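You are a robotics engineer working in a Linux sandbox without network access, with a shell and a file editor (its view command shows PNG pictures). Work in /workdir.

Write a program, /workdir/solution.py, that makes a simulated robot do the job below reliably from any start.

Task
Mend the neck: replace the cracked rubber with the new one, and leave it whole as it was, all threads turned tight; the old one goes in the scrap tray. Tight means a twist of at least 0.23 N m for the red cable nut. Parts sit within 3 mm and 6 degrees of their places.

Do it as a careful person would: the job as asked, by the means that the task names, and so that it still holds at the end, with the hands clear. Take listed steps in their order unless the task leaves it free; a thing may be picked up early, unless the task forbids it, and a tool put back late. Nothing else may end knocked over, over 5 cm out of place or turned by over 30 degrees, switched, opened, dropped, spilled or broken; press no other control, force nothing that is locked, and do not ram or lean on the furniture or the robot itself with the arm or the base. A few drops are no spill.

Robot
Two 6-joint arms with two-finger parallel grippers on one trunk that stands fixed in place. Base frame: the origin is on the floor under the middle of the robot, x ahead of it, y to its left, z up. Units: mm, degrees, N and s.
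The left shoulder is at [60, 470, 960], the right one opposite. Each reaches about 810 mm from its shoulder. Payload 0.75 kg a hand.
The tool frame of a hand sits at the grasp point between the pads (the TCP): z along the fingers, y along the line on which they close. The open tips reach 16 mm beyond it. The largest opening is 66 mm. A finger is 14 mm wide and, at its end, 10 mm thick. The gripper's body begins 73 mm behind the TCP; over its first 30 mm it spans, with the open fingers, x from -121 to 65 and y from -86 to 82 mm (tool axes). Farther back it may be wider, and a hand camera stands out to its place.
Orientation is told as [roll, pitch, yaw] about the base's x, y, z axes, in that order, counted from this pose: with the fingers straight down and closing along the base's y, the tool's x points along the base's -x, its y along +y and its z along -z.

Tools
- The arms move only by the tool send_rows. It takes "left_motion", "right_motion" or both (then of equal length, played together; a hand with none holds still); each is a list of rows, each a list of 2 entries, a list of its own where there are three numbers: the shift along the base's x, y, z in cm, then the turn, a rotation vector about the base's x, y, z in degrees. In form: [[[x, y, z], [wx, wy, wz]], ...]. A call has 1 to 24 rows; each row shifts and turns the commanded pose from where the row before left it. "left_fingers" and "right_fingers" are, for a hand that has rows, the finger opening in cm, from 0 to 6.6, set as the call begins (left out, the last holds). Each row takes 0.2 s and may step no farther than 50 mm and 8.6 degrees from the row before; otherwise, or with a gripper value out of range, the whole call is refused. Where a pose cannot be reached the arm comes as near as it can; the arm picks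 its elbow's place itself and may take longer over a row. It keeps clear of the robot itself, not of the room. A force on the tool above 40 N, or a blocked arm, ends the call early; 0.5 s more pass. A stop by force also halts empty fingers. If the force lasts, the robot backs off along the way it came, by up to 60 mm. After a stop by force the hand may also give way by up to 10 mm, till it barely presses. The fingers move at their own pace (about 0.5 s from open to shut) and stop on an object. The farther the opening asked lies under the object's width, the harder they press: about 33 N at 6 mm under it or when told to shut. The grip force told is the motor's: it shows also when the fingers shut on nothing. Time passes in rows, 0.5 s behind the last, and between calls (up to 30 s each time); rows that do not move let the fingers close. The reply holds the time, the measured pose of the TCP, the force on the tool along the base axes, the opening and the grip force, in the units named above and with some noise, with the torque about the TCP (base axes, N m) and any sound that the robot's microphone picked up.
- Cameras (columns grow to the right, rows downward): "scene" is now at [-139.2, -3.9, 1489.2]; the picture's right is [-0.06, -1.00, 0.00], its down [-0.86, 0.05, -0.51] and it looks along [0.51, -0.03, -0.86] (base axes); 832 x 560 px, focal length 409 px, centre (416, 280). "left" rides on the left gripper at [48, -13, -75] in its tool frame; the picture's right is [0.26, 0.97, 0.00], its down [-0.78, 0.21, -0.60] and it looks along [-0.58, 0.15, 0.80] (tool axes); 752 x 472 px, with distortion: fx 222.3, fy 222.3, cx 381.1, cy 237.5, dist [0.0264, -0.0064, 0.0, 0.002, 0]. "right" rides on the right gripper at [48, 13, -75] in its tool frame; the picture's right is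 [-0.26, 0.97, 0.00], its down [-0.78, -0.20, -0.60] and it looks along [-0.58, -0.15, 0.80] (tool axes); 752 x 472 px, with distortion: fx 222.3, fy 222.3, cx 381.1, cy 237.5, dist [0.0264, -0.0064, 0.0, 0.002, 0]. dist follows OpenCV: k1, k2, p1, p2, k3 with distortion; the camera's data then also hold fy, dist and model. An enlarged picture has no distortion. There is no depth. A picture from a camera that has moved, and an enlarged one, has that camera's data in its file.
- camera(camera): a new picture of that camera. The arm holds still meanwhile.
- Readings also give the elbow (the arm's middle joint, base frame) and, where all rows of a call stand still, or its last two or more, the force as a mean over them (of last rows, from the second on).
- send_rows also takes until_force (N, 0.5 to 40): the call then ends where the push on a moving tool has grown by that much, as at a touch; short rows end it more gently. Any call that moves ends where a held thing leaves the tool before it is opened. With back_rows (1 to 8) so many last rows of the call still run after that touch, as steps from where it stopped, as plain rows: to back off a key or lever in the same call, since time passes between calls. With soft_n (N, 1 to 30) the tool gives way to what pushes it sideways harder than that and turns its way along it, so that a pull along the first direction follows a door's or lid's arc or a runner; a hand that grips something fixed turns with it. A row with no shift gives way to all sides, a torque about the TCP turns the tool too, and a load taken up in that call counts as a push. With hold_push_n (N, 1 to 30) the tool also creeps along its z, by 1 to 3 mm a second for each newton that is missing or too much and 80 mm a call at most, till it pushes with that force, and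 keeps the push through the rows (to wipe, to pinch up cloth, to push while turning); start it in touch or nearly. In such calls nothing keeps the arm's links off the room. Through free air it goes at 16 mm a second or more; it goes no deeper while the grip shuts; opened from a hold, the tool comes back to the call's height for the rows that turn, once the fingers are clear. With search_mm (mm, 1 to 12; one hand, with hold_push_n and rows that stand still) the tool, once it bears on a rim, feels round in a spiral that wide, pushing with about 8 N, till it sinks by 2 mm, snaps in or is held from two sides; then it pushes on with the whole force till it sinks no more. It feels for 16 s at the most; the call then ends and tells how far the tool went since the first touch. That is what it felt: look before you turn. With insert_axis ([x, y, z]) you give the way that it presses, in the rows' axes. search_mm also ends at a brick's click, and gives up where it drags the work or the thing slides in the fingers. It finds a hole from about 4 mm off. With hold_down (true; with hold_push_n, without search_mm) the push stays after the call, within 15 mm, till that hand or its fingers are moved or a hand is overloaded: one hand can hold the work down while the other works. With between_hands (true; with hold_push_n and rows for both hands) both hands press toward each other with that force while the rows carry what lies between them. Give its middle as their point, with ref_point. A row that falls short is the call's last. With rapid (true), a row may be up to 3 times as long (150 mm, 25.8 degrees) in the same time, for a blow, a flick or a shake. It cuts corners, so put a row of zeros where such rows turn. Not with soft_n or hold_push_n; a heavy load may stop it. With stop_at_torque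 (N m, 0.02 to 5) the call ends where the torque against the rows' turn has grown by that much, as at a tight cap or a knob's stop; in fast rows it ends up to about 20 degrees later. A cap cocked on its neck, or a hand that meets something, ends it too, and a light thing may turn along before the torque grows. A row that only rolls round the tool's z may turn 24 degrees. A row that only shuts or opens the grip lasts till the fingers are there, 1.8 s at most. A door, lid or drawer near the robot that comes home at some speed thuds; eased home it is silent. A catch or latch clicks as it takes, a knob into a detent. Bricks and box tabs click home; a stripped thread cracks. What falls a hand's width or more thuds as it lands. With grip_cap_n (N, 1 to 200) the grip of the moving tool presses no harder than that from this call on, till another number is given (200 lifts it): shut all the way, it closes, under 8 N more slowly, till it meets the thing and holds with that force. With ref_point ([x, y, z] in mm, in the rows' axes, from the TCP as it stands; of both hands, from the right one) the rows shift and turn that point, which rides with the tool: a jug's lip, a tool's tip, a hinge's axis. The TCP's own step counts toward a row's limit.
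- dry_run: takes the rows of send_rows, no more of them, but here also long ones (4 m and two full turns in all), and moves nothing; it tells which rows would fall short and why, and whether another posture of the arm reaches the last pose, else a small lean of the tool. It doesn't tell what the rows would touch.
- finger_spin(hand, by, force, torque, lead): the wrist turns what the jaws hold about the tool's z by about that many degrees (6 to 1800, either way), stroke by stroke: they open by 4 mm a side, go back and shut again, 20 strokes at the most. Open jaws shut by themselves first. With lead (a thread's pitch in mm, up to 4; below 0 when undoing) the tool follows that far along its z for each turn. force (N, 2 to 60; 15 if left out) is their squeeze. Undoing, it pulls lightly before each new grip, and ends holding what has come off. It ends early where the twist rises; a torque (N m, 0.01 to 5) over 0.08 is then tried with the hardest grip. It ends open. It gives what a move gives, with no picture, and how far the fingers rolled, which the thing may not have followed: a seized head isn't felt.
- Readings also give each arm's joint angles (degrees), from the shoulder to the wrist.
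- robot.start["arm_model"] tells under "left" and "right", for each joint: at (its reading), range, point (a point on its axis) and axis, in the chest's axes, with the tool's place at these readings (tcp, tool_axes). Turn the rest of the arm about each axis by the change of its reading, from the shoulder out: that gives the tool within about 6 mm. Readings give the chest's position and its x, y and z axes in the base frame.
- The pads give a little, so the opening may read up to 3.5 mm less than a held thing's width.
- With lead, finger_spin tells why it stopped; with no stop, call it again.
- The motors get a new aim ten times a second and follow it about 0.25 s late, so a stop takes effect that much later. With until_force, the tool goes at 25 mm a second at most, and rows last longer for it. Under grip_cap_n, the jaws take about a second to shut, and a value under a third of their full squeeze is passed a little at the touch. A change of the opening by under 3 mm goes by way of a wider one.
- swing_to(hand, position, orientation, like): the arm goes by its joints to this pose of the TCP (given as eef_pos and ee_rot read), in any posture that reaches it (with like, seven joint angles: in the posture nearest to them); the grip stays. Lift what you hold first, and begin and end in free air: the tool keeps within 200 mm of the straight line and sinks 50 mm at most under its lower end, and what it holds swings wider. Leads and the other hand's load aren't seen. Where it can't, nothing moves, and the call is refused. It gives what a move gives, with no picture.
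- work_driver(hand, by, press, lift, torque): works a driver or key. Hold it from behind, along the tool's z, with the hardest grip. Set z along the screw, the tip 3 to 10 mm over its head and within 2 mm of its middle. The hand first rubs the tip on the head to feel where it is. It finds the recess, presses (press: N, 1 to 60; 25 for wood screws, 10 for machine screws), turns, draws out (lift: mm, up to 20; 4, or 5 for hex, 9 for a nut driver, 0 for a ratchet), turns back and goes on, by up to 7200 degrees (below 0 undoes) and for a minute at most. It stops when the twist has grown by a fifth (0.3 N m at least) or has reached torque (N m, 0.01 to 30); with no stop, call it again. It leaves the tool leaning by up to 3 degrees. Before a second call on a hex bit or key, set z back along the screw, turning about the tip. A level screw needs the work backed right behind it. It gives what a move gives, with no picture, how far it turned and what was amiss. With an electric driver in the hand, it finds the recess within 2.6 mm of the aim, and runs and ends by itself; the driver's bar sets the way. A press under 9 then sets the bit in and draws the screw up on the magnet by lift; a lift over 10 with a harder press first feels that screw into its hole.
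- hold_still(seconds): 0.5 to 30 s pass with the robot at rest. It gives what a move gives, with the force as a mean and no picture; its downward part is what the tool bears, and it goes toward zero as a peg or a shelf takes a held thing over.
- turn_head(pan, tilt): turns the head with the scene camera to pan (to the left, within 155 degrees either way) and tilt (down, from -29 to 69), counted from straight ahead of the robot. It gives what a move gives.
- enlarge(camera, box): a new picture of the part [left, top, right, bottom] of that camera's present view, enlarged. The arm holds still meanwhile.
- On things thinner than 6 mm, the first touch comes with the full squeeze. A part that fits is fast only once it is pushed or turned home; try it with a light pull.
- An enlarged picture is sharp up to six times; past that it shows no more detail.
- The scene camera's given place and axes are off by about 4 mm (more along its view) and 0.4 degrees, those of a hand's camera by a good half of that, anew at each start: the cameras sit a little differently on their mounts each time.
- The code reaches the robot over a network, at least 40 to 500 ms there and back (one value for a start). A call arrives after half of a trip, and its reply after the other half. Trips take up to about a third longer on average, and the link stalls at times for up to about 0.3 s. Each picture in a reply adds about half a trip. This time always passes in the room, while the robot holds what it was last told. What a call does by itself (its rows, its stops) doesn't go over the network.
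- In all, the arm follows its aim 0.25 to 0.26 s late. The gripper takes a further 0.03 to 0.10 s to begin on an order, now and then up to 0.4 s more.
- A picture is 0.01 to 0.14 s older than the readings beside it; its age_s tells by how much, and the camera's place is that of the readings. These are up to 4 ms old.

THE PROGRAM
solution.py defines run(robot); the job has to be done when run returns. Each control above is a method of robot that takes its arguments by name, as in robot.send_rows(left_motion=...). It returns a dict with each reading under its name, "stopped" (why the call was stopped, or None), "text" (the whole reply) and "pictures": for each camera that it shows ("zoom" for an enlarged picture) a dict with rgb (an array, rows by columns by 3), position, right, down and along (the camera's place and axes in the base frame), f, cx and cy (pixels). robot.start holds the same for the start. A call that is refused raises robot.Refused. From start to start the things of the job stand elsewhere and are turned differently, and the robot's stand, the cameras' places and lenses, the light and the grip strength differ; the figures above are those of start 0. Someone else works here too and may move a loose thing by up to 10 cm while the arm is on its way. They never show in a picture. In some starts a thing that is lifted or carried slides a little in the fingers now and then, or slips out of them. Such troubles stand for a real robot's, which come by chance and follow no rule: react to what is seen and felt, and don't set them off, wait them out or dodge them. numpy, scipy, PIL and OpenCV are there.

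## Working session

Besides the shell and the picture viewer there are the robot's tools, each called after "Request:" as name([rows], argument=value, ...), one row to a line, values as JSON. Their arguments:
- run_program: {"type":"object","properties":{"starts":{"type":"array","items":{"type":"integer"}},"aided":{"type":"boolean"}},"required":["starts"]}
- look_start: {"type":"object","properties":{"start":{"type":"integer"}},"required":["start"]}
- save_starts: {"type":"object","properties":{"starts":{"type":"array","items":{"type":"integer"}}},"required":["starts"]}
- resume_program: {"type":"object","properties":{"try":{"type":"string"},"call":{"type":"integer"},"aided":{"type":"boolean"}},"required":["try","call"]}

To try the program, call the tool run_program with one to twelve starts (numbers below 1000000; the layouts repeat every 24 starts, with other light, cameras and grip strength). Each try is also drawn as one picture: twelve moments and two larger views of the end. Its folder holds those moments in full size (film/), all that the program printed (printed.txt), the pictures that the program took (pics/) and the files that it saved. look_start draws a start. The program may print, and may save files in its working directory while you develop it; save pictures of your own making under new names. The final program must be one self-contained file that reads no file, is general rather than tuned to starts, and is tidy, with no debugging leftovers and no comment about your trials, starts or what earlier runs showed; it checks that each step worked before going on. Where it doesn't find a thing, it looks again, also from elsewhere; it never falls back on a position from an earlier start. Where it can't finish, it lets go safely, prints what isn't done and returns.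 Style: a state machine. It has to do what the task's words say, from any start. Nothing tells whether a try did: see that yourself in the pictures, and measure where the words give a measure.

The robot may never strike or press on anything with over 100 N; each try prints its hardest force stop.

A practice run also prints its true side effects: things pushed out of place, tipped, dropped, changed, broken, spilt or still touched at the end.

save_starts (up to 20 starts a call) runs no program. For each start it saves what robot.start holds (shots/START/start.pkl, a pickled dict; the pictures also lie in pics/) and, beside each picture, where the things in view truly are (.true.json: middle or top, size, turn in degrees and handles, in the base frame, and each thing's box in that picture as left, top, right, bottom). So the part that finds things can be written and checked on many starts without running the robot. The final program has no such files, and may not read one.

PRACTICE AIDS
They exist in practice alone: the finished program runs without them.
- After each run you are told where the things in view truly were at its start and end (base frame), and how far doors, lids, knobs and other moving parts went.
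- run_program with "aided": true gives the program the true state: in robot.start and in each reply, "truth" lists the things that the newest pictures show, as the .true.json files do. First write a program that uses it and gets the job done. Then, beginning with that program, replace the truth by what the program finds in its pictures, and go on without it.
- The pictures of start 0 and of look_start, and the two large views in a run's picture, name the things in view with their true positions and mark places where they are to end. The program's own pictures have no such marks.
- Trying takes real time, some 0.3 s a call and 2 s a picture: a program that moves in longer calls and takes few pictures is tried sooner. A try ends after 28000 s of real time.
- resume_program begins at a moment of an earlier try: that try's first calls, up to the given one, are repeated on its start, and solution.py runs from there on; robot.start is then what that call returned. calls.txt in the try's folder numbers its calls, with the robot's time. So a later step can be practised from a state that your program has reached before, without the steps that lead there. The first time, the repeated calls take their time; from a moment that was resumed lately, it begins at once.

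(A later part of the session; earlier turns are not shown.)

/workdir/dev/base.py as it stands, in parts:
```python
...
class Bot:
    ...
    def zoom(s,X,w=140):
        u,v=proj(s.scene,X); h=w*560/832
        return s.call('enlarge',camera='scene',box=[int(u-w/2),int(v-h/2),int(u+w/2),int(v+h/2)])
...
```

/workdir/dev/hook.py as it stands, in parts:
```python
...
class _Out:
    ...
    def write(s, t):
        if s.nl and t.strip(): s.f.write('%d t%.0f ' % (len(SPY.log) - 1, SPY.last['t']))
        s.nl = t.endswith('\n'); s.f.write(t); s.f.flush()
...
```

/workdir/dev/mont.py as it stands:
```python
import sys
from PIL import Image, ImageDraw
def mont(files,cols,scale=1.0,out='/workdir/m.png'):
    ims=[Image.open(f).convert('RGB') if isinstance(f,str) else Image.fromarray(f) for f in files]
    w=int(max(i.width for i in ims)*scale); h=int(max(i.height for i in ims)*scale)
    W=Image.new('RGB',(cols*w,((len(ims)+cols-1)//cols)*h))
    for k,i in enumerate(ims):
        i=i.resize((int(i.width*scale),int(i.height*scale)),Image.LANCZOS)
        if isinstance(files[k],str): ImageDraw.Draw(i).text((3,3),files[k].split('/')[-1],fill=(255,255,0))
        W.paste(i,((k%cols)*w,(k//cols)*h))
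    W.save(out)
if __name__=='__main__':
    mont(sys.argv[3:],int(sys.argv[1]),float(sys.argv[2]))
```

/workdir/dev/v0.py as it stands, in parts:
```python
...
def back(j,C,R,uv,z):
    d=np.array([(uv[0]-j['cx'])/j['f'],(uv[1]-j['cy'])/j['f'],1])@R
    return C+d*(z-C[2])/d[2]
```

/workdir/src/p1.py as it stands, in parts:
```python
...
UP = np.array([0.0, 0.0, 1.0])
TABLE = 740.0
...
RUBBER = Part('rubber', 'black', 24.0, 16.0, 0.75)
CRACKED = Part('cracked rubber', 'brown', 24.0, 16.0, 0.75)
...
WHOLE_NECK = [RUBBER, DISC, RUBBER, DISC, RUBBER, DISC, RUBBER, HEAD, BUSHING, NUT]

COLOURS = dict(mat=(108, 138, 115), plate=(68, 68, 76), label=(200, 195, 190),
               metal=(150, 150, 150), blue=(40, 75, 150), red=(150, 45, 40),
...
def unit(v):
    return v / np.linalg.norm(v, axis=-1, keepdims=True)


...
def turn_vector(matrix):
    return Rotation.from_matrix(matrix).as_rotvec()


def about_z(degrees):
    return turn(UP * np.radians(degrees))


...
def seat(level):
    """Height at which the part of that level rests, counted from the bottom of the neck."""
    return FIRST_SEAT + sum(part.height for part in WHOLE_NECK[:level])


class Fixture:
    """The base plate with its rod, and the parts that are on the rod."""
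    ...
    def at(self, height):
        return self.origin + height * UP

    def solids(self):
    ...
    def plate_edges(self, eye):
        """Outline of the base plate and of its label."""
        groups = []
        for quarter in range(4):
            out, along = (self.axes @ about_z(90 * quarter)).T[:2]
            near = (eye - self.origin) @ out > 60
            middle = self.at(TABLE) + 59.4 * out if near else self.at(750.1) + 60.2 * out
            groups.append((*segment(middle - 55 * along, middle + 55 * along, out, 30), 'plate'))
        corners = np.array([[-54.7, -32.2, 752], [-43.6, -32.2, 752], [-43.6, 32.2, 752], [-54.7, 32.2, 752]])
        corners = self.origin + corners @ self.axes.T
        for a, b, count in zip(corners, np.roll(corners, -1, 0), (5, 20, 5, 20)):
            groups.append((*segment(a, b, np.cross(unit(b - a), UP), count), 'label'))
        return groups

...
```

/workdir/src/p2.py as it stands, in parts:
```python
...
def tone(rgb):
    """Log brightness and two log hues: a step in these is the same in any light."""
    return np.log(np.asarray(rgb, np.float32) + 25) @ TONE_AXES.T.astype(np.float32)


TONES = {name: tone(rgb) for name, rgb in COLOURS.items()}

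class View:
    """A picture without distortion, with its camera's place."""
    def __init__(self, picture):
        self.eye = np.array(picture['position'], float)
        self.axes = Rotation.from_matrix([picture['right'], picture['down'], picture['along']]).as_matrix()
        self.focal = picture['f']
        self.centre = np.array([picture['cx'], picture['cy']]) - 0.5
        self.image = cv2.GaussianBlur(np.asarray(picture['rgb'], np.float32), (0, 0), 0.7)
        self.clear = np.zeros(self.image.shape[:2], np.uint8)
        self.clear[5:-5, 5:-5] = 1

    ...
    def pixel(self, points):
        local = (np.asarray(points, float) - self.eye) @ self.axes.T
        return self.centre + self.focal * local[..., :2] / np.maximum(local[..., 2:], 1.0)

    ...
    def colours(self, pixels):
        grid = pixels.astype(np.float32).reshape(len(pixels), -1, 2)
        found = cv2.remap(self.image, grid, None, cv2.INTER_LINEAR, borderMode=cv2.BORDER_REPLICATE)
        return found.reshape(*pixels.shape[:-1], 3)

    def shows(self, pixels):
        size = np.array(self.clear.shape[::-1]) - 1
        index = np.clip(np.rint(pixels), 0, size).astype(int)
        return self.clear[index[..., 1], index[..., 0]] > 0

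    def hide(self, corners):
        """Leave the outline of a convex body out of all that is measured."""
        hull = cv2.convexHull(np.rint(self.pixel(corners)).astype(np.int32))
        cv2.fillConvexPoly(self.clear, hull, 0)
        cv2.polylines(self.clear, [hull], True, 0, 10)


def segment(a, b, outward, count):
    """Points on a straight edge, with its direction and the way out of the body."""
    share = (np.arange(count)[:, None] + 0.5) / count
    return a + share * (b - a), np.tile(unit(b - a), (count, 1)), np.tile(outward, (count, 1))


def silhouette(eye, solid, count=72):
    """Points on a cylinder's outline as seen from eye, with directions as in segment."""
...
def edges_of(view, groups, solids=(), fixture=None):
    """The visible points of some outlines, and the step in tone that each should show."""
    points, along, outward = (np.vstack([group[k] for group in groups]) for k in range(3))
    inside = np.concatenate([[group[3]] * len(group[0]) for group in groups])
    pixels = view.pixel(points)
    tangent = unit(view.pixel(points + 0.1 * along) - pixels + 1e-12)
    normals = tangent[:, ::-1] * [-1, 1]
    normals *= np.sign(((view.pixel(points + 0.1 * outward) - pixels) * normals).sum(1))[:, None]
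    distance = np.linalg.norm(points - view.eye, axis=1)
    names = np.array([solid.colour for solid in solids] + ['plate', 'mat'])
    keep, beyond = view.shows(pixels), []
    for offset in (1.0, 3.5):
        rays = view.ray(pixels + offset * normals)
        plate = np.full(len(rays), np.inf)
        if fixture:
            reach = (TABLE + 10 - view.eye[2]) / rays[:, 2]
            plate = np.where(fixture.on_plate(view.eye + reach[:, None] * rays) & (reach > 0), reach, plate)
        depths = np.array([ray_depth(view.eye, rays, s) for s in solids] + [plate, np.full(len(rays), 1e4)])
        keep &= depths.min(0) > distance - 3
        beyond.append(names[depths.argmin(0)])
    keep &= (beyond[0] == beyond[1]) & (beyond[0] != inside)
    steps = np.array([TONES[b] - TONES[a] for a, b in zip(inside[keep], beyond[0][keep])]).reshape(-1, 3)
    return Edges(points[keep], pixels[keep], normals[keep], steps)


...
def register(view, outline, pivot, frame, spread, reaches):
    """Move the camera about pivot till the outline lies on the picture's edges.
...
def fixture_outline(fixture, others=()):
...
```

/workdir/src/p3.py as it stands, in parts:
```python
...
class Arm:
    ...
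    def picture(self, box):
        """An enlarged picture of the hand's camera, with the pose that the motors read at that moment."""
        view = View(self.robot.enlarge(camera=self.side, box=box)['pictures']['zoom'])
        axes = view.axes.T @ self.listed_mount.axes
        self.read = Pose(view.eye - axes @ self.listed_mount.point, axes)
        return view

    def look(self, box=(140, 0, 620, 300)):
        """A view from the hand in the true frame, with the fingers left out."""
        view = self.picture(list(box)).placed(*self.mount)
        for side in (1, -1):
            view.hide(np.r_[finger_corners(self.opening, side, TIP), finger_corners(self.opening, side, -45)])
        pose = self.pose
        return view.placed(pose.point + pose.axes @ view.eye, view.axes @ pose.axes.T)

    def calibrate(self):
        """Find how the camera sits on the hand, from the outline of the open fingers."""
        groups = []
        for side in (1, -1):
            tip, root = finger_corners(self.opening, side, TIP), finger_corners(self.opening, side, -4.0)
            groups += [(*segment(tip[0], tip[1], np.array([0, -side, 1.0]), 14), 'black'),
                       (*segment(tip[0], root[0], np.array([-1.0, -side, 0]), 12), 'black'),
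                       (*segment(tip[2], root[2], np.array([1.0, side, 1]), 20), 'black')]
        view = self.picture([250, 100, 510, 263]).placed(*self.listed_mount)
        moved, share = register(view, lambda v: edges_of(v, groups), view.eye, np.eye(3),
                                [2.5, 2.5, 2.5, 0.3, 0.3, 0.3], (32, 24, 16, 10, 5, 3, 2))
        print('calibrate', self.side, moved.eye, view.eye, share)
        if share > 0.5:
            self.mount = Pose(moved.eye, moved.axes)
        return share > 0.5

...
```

View /workdir/runs/010_start0/film.png

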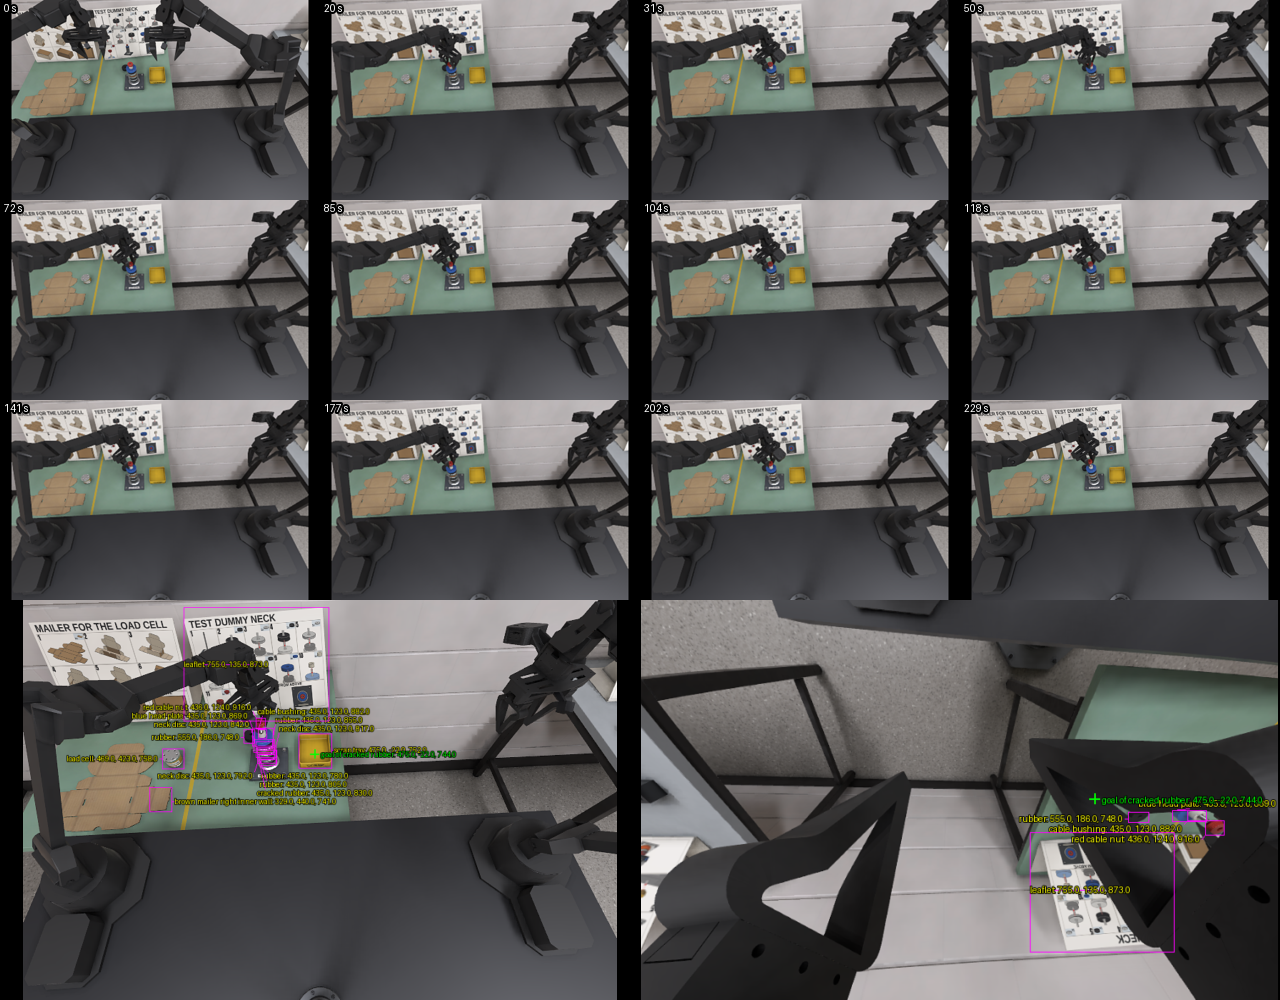

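```bash
cd /workdir
python3 - <<'E'
s=open('src/p1.py').read()
a=s.index("COLOURS = dict"); b=s.index("Solid = ")
s=s[:a]+'''TRAY_HALF = np.array([50.0, 60.0])
TRAY_FLOOR = 744.0

# Usual colour of each surface, then how much its brightness and its hue vary.
COLOURS = dict(mat=((108, 138, 115), 0.25, 0.045), plate=((68, 68, 76), 0.14, 0.045),
               metal=((150, 150, 150), 0.3, 0.045), white=((185, 183, 180), 0.2, 0.045),
               black=((32, 32, 33), 0.16, 0.045), blue=((40, 75, 150), 0.3, 0.12),
               red=((150, 45, 40), 0.3, 0.12), brown=((130, 85, 45), 0.25, 0.1),
               yellow=((175, 135, 20), 0.3, 0.12))

'''+s[b:]
s=s.replace("count), 'label'))","count), 'white'))")
open('src/p1.py','w').write(s)
s=open('src/p2.py').read()
s=s.replace("TONES = {name: tone(rgb) for name, rgb in COLOURS.items()}","""TONES = {name: tone(colour[0]) for name, colour in COLOURS.items()}
HIDDEN = len(COLOURS)
ALIKE = dict(metal=('metal', 'white'), white=('metal', 'white'), plate=('plate', 'black'))


def balanced(image):
    \"\"\"The image in the light in which the mat has its usual colour.\"\"\"
    few = image[::4, ::4].reshape(-1, 3)
    green = few[(few[:, 1] > 1.1 * few[:, 0]) & (few[:, 1] > 1.02 * few[:, 2]) & (few[:, 1] > 50)]
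    if len(green) < 0.02 * len(few):
        return image
    return image * (COLOURS['mat'][0] / np.median(green, 0)).astype(np.float32)


def colour_labels(image):
    tones = tone(image)
    return np.argmin([(((tones - TONES[name]) / np.float32([light, hue, hue])) ** 2).sum(2)
                      for name, (_, light, hue) in COLOURS.items()], 0).astype(np.uint8)""")
s=s.replace("self.image = cv2.GaussianBlur(np.asarray(picture['rgb'], np.float32), (0, 0), 0.7)\n        self.clear = np.zeros(self.image.shape[:2], np.uint8)\n        self.clear[5:-5, 5:-5] = 1",
"self.image = balanced(cv2.GaussianBlur(np.asarray(picture['rgb'], np.float32), (0, 0), 0.7))\n        self.labels = np.pad(colour_labels(self.image)[5:-5, 5:-5], 5, constant_values=HIDDEN)")
a=s.index("    def shows(self"); b=s.index("def segment")
s=s[:a]+'''    def label(self, pixels):
        index = np.clip(np.rint(pixels), 0, np.array(self.labels.shape[::-1]) - 1).astype(int)
        return self.labels[index[..., 1], index[..., 0]]

    def share(self, points, colour):
        """Which share of the points along the last but one axis shows that colour, of those in sight."""
        labels = self.label(self.pixel(points))
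        wanted = [list(COLOURS).index(name) for name in ALIKE.get(colour, (colour,))]
        return np.isin(labels, wanted).sum(-1) / np.maximum((labels != HIDDEN).sum(-1), 0.5 * labels.shape[-1])

    def in_sight(self, points):
        return (self.label(self.pixel(points)) != HIDDEN).mean(-1)

    def without(self, corners, margin=5):
        """The view with the outline of a convex body left out."""
        view = copy.copy(self)
        view.labels = self.labels.copy()
        hull = cv2.convexHull(np.rint(self.pixel(corners)).astype(np.int32))
        cv2.fillConvexPoly(view.labels, hull, HIDDEN)
        cv2.polylines(view.labels, [hull], True, HIDDEN, 2 * margin)
        return view

    def without_solids(self, solids, margin=3):
        view = self
        for solid in solids:
            view = view.without(silhouette(self.eye, solid, 24)[0], margin)
        return view


'''+s[b:]
s=s.replace("keep, beyond = view.shows(pixels), []","keep, beyond = view.label(pixels) != HIDDEN, []")
s+='''
def ring(radii, height, count=12):
    angle = 2 * np.pi * np.arange(count) / count
    return np.vstack([np.c_[r * np.cos(angle + r), r * np.sin(angle + r), np.full(count, height)] for r in radii])


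def grid(centre, half, pace):
    """Places on the floor plan round a centre, shaped to be added to a list of points."""
    steps = pace * np.arange(-int(half / pace), int(half / pace) + 1)
    x, y = np.meshgrid(centre[0] + steps, centre[1] + steps)
    return np.c_[x.ravel(), y.ravel(), np.zeros(x.size)][:, None]


def best_place(score, places):
    """The middle of the best scoring places, and their score."""
    best = score.argmax()
    near = (score >= score[best] - 0.03) & (np.linalg.norm(places[:, 0] - places[best], axis=1) < 15)
    return places[near, 0].mean(0), float(score[best])


def spot_neck(view, centre, half):
    """The whole neck, known by its red nut on the blue plate over the dark base."""
    places = grid(centre, half, 4)
    score = view.share(places + ring((8, 11), seat(10) - 0.5), 'red')
    score *= np.minimum(2 * view.share(places + ring((19, 24), seat(8)), 'blue'), 1)
    score *= 0.5 + np.minimum(view.share(places + ring((42, 52), 752), 'plate'), 0.5)
    return best_place(score, places)


def plate_yaw(view, origin):
    """How the base plate is turned, from its dark corners and its white label."""
    corners = np.array([[x, y, 752] for x in (-55, 55) for y in (-55, -38, 38, 55)], float)
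    label = np.array([[x, y, 752] for x in (-53, -45) for y in np.linspace(-30, 30, 9)], float)
    yaws = np.arange(-180, 180, 3)
    turned = np.array([about_z(yaw).T for yaw in yaws])
    score = view.share(origin + corners @ turned, 'plate') + view.share(origin + label @ turned, 'white')
    best = np.exp(1j * np.radians(yaws[score >= score.max() - 0.06]))
    return np.degrees(np.angle(best.mean()))


def spot_part(view, part, places, floor=TABLE):
    """How much each place looks like that part lying flat with something else round it."""
    top = floor + part.height
    inner = view.share(places + ring(np.linspace(7.5, part.radius - 2.5, 3), top), part.colour)
    score = np.zeros(len(places))
    likely = inner > 0.4
    if likely.any():
        away = unit((places[likely] - view.eye) * [1, 1, 0])
        rim = ring([part.radius + 5], 0, 24)
        around = places[likely] + rim + np.where((away * rim).sum(2) > 0, top, floor)[..., None] * UP
        other = 1 - view.share(around, part.colour)
        ground = view.share(around, 'mat') + view.share(around, 'yellow')
        score[likely] = inner[likely] * other * (0.5 + 0.5 * ground)
    return score


def spot_tray(view, centre, half):
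    """Middle, turn and score of the yellow tray."""
    places = grid(centre, half, 10)
    places = places[view.share(places + ring((10, 25, 40), 755), 'yellow') > 0.5]
    if not len(places):
        return None, 0.0, 0.0
    places = grid(np.median(places[:, 0], 0), 45, 3)
    side = np.linspace(-0.8, 0.8, 7)
    frame = np.array([[a, b] for s in (-1, 1) for k in side for a, b in ((s, k), (k, s))])
    inner = np.c_[frame * (TRAY_HALF - 3), np.full(len(frame), 764)]
    outer = np.c_[frame * (TRAY_HALF + 5), np.full(len(frame), 764)]
    found = []
    for yaw in range(0, 180, 6):
        inside, outside = (places + points @ about_z(yaw).T for points in (inner, outer))
        near = ((outside - places) * (view.eye - places)).sum(2, where=[True, True, False]) > 0
        outside[near, 2] = TABLE
        found.append((*best_place(view.share(inside, 'yellow') * (1 - view.share(outside, 'yellow')), places), yaw))
    middle, score, yaw = max(found, key=lambda entry: entry[1])
    return middle, yaw, score

'''
open('src/p2.py','w').write(s)
s=open('src/p3.py').read()
s=s.replace("view.hide(np.r_","view = view.without(np.r_")
s=s.replace("""                       (*segment(tip[0], root[0], np.array([-1.0, -side, 0]), 12), 'black'),\n""","")
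open('src/p3.py','w').write(s)
E
cat > dev/lib.py <<'E'
import json,glob,pickle,sys,time
sys.path.insert(0,'/workdir/dev')
from mont import mont
for _f in sorted(glob.glob('/workdir/src/p*.py')): exec(compile(open(_f).read(),_f,'exec'))
np.set_printoptions(precision=1,suppress=True,linewidth=200)
def load(f):
    j=json.load(open(f.replace('.png','.json'))); j['rgb']=cv2.imread(f)[:,:,::-1].copy(); return j
PAL=np.array([c[0] for c in COLOURS.values()]+[(255,0,255)],np.uint8)
def truths(s):
    T={}
    for f in glob.glob(f'/workdir/shots/{s%24}/pics/*.true.json'):
        for t in json.load(open(f))['things']:
            c=t.get('centre',t.get('top'))
            if t['name']=='rubber' and c[2]>760: continue
            T[t['name']]=np.array(c)
    return T
E
cat > /tmp/t.py <<'E'
exec(open('dev/lib.py').read())
ims=[]
for s in range(24):
    T=truths(s); t0=time.time()
    v=View(pickle.load(open(f'shots/{s}/start.pkl','rb'))['pictures']['scene'])
    N,sc=spot_neck(v,[450,0],330); e=N-T['blue head plate']
    yaw=plate_yaw(v,N)
    tr,ty,ts=spot_tray(v,N,300)
    fx=Fixture(N,0,WHOLE_NECK)
    pl=grid(N,300,4); w=v.without_solids(fx.solids(),1)
    r,rs=best_place(spot_part(w,RUBBER,pl),pl)
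    print(s,'neck',e[:2],'%.2f'%sc,'yaw %.0f'%yaw,'tray',(tr-T['scrap tray']-e)[:2] if tr is not None and 'scrap tray' in T else None,ty,'%.2f'%ts,'rubber',(r-T['rubber']-e)[:2],'%.2f'%rs,'%.1fs'%(time.time()-t0))
    if s in (0,5,7,13,14,20):
        u=v.pixel(N+[0,50,780]).astype(int); c=(slice(max(u[1]-70,0),u[1]+70),slice(u[0]-110,u[0]+130))
        ims+=[np.clip(v.image,0,255).astype(np.uint8)[c],PAL[v.labels][c]]
mont(ims,4,1.4)
E
python3 /tmp/t.py
```

```text
0 neck [5. 1.] 1.00 yaw 2 tray [-6. -5.] 90 0.68 rubber [ 4. -3.] 0.94 0.7s
1 neck [ 5. -1.] 1.00 yaw 0 tray [ 4.5 13. ] 0 0.68 rubber [0. 2.] 0.97 0.6s
2 neck [-1.  3.] 1.00 yaw 90 tray [ 9. 16.] 0 0.61 rubber [ 2. -1.] 0.94 0.6s
3 neck [9. 7.] 1.00 yaw 3 tray None 0 0.57 rubber [-5. -3.] 0.97 0.6s
4 neck [7. 1.] 1.00 yaw 0 tray [  3. -15.] 0 0.64 rubber [  44. -107.] 0.55 0.6s
5 neck [-15.  -3.] 0.92 yaw 90 tray [  0. -11.] 90 0.55 rubber [ 1. -5.] 0.92 0.6s
6 neck [1. 3.] 1.00 yaw 0 tray [  2. -14.] 0 0.48 rubber [ 0.3 -4.3] 0.89 0.6s
7 neck [ 7. -1.] 1.00 yaw 3 tray [-2.  6.] 90 0.69 rubber [-1.3 -0.7] 0.94 0.6s
8 neck [1. 1.] 1.00 yaw 0 tray [  4.5 -14. ] 0 0.64 rubber [-1. -3.] 0.97 0.6s
9 neck [-9. -7.] 1.00 yaw 0 tray [-6.  4.] 90 0.75 rubber [-1.  1.] 0.94 0.6s
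10 neck [-7. -3.] 1.00 yaw 2 tray [-3.5 -5. ] 90 0.64 rubber [-1. -1.] 1.00 0.6s
11 neck [-3.  1.] 1.00 yaw 179 tray [ 1. -8.] 108 0.71 rubber [ 4. -2.] 0.97 0.6s
12 neck [-7. -7.] 1.00 yaw 2 tray [-6.  5.] 90 0.68 rubber [0. 0.] 0.97 0.6s
13 neck [-3.  1.] 1.00 yaw 0 tray [-4. -3.] 174 0.75 rubber [-0.7  2.3] 0.97 0.6s
14 neck [-11.7   0.3] 0.96 yaw 0 tray [-2.  4.] 90 0.75 rubber [ 1. -3.] 0.92 0.7s
15 neck [5. 1.] 1.00 yaw 0 tray [-6.  4.] 90 0.71 rubber [-2. -3.] 0.97 0.6s
16 neck [1. 1.] 1.00 yaw -180 tray [-2.  5.] 90 0.69 rubber [1. 0.] 1.00 0.6s
17 neck [-3. -1.] 1.00 yaw -180 tray [ 11.5 -14. ] 0 0.64 rubber [ 2. -3.] 1.00 0.6s
18 neck [-9. -5.] 0.96 yaw -90 tray [  5. -17.] 174 0.62 rubber [ 2. -1.] 1.00 0.6s
19 neck [-3.  1.] 1.00 yaw -90 tray [  4. -13.] 0 0.64 rubber [ 3. -1.] 0.97 0.6s
20 neck [-7.  9.] 1.00 yaw -180 tray [-2.   5.5] 90 0.71 rubber [ 3. -3.] 0.94 0.6s
21 neck [-13.  -7.] 1.00 yaw -178 tray [10. 13.] 0 0.64 rubber [ 0.7 -1.3] 0.94 0.6s
22 neck [-3.7 -1.7] 1.00 yaw 0 tray None 0 0.65 rubber [ 0. -1.] 0.97 0.6s
23 neck [3. 5.] 1.00 yaw 2 tray [ 6. 10.] 0 0.65 rubber [-2. -2.] 1.00 0.6s
```

View /workdir/m.png

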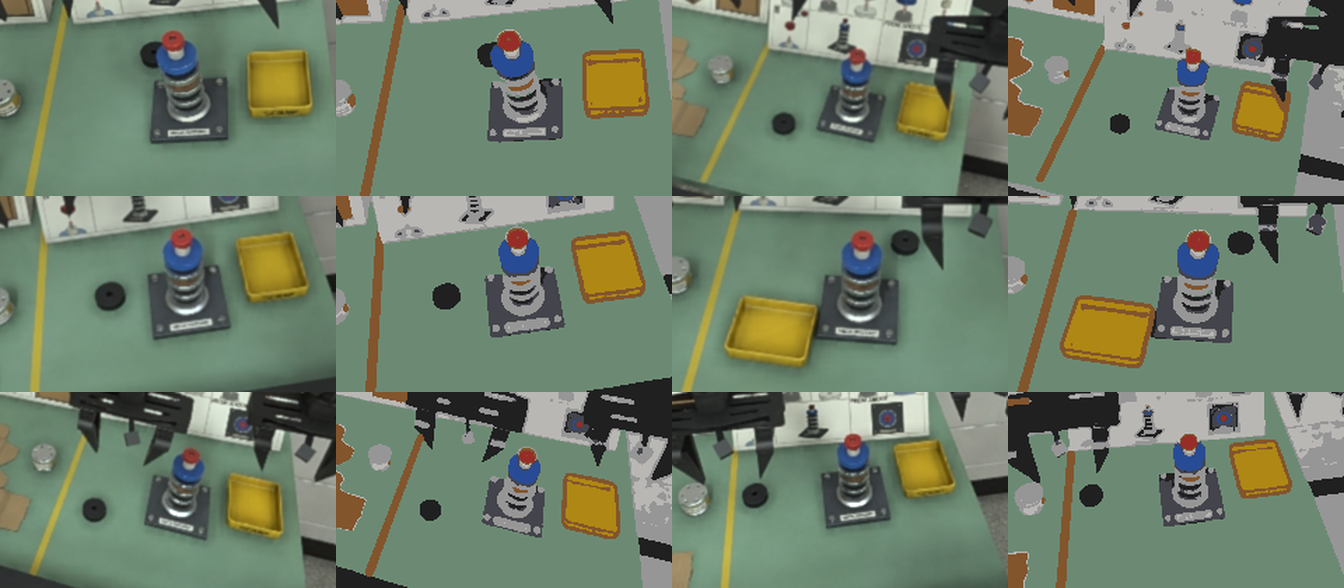

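```bash
cd /workdir && cat > /tmp/t.py <<'E'
exec(open('dev/lib.py').read())
np.set_printoptions(precision=2)
ims=[]
for s in (2,7,13,14):
    T=truths(s); f=sorted(glob.glob(f'runs/007_start{s}/pics/*zoom.png'))[0]
    v=View(load(f)); N,sc=spot_neck(v,T['blue head plate'],40); yaw=plate_yaw(v,N)
    fx=Fixture(N,0,WHOLE_NECK[:4]+[CRACKED]+WHOLE_NECK[5:])
    m,sh=register(v,fixture_outline(fx),fx.at(830),np.eye(3),[10,10,10,.4,.4,3],(16,10,6,3,2))
    print(s,N-T['blue head plate'],sc,yaw,sh,m.eye-v.eye,np.degrees(turn_vector(m.axes.T@v.axes)))
    tow=unit((m.eye-N)*[1,1,0])
    for lv in (2,4,6):
        P=np.array([fx.at(seat(lv)+z)+24*about_z(a)@tow for z in (2,4,6) for a in range(-60,61,10)])
        c=m.colours(m.pixel(P)[:,None])[:,0]; print('  ',lv,np.median(c,0),tone(np.median(c,0)),m.share(P,'brown'),m.share(P,'black'))
    ims+=[np.clip(v.image,0,255).astype(np.uint8),PAL[v.labels]]
for f in ['runs/010_start0/pics/'+x for x in sorted(__import__('os').listdir('runs/010_start0/pics')) if x.endswith('zoom.png')][:2]+sorted(glob.glob('runs/007_start7/pics/*zoom.png'))[3:5]:
    v=View(load(f)); ims+=[np.clip(v.image,0,255).astype(np.uint8),PAL[v.labels]]
    t=tone(v.image).reshape(-1,3); y=t[(t[:,2]>0.4)&(t[:,1]<0.3)]
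    print(np.percentile(y,[5,25,50,75,95],axis=0).T.tolist())
print({k:TONES[k] for k in TONES})
mont(ims,4,0.42)
E
python3 /tmp/t.py | sed 's/\([0-9]\.[0-9][0-9]\)[0-9]*/\1/g'
```

```text
2 [   8.    6. -869.] 1.0 1.50 0.93 [10.46  6.23  0.63] [-0.23  0.49 -0.21]
   2 [32.28 34.57 34.6 ] [ 2.82 -0.03 -0.02] 0.0 0.94
   4 [93.85 71.95 46.57] [3.15 0.14 0.33] 1.0 0.0
   6 [31.74 34.3  35.43] [ 2.82 -0.03 -0.03] 0.0 0.97
7 [  10.67    1.33 -869.  ] 1.0 0.0 0.92 [2.86 5.82 9.68] [-0.09  0.58 -0.48]
   2 [31.54 33.66 32.57] [ 2.81 -0.03  0.  ] 0.0 0.94
   4 [92.03 72.33 45.4 ] [3.14 0.13 0.34] 0.94 0.0
   6 [31.73 33.54 33.98] [ 2.81 -0.02 -0.02] 0.0 0.92
13 [  -0.8    1.6 -869. ] 1.0 -1.50 0.89 [-1.56  0.9   3.1 ] [ 0.15  0.16 -0.23]
   2 [31.63 33.26 33.38] [ 2.81 -0.02 -0.01] 0.02 0.94
   4 [90.63 68.47 43.98] [3.12 0.15 0.33] 1.0 0.0
   6 [31.88 33.29 34.96] [ 2.82 -0.02 -0.03] 0.0 1.0
14 [ -10.    2. -869.] 1.0 -1.50 0.93 [-6.91  1.35  5.47] [ 0.14 -0.01 -0.32]
   2 [30.24 31.76 30.39] [ 2.79 -0.02  0.01] 0.0 0.94
   4 [91.26 70.04 44.18] [3.13 0.14 0.34] 0.97 0.0
   6 [30.04 31.86 31.95] [ 2.79 -0.02 -0.01] 0.0 0.94
[[2.94, 3.18, 3.36, 3.44, 3.47], [0.05, 0.09, 0.09, 0.11, 0.13], [0.56, 0.75, 0.81, 0.84, 0.91]]
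[[2.91, 3.14, 3.33, 3.40, 3.43], [0.05, 0.09, 0.10, 0.11, 0.13], [0.55, 0.73, 0.80, 0.83, 0.88]]
[[3.13, 3.27, 3.34, 3.37, 3.46], [0.04, 0.08, 0.09, 0.10, 0.11], [0.52, 0.73, 0.79, 0.81, 0.96]]
[[3.12, 3.23, 3.31, 3.34, 3.44], [0.04, 0.09, 0.09, 0.10, 0.11], [0.52, 0.77, 0.80, 0.82, 0.90]]
{'mat': array([ 3.45, -0.14,  0.04], dtype=float32), 'plate': array([ 3.16,  0.  , -0.07], dtype=float32), 'metal': array([ 3.58,  0.  , -0.  ], dtype=float32), 'white': array([3.7 , 0.01, 0.02], dtype=float32), 'black': array([ 2.81,  0.  , -0.01], dtype=float32), 'blue': array([ 3.22, -0.3 , -0.63], dtype=float32), 'red': array([3.14, 0.65, 0.43], dtype=float32), 'brown': array([3.23, 0.24, 0.51], dtype=float32), 'yellow': array([3.27, 0.16, 1.13], dtype=float32)}
```

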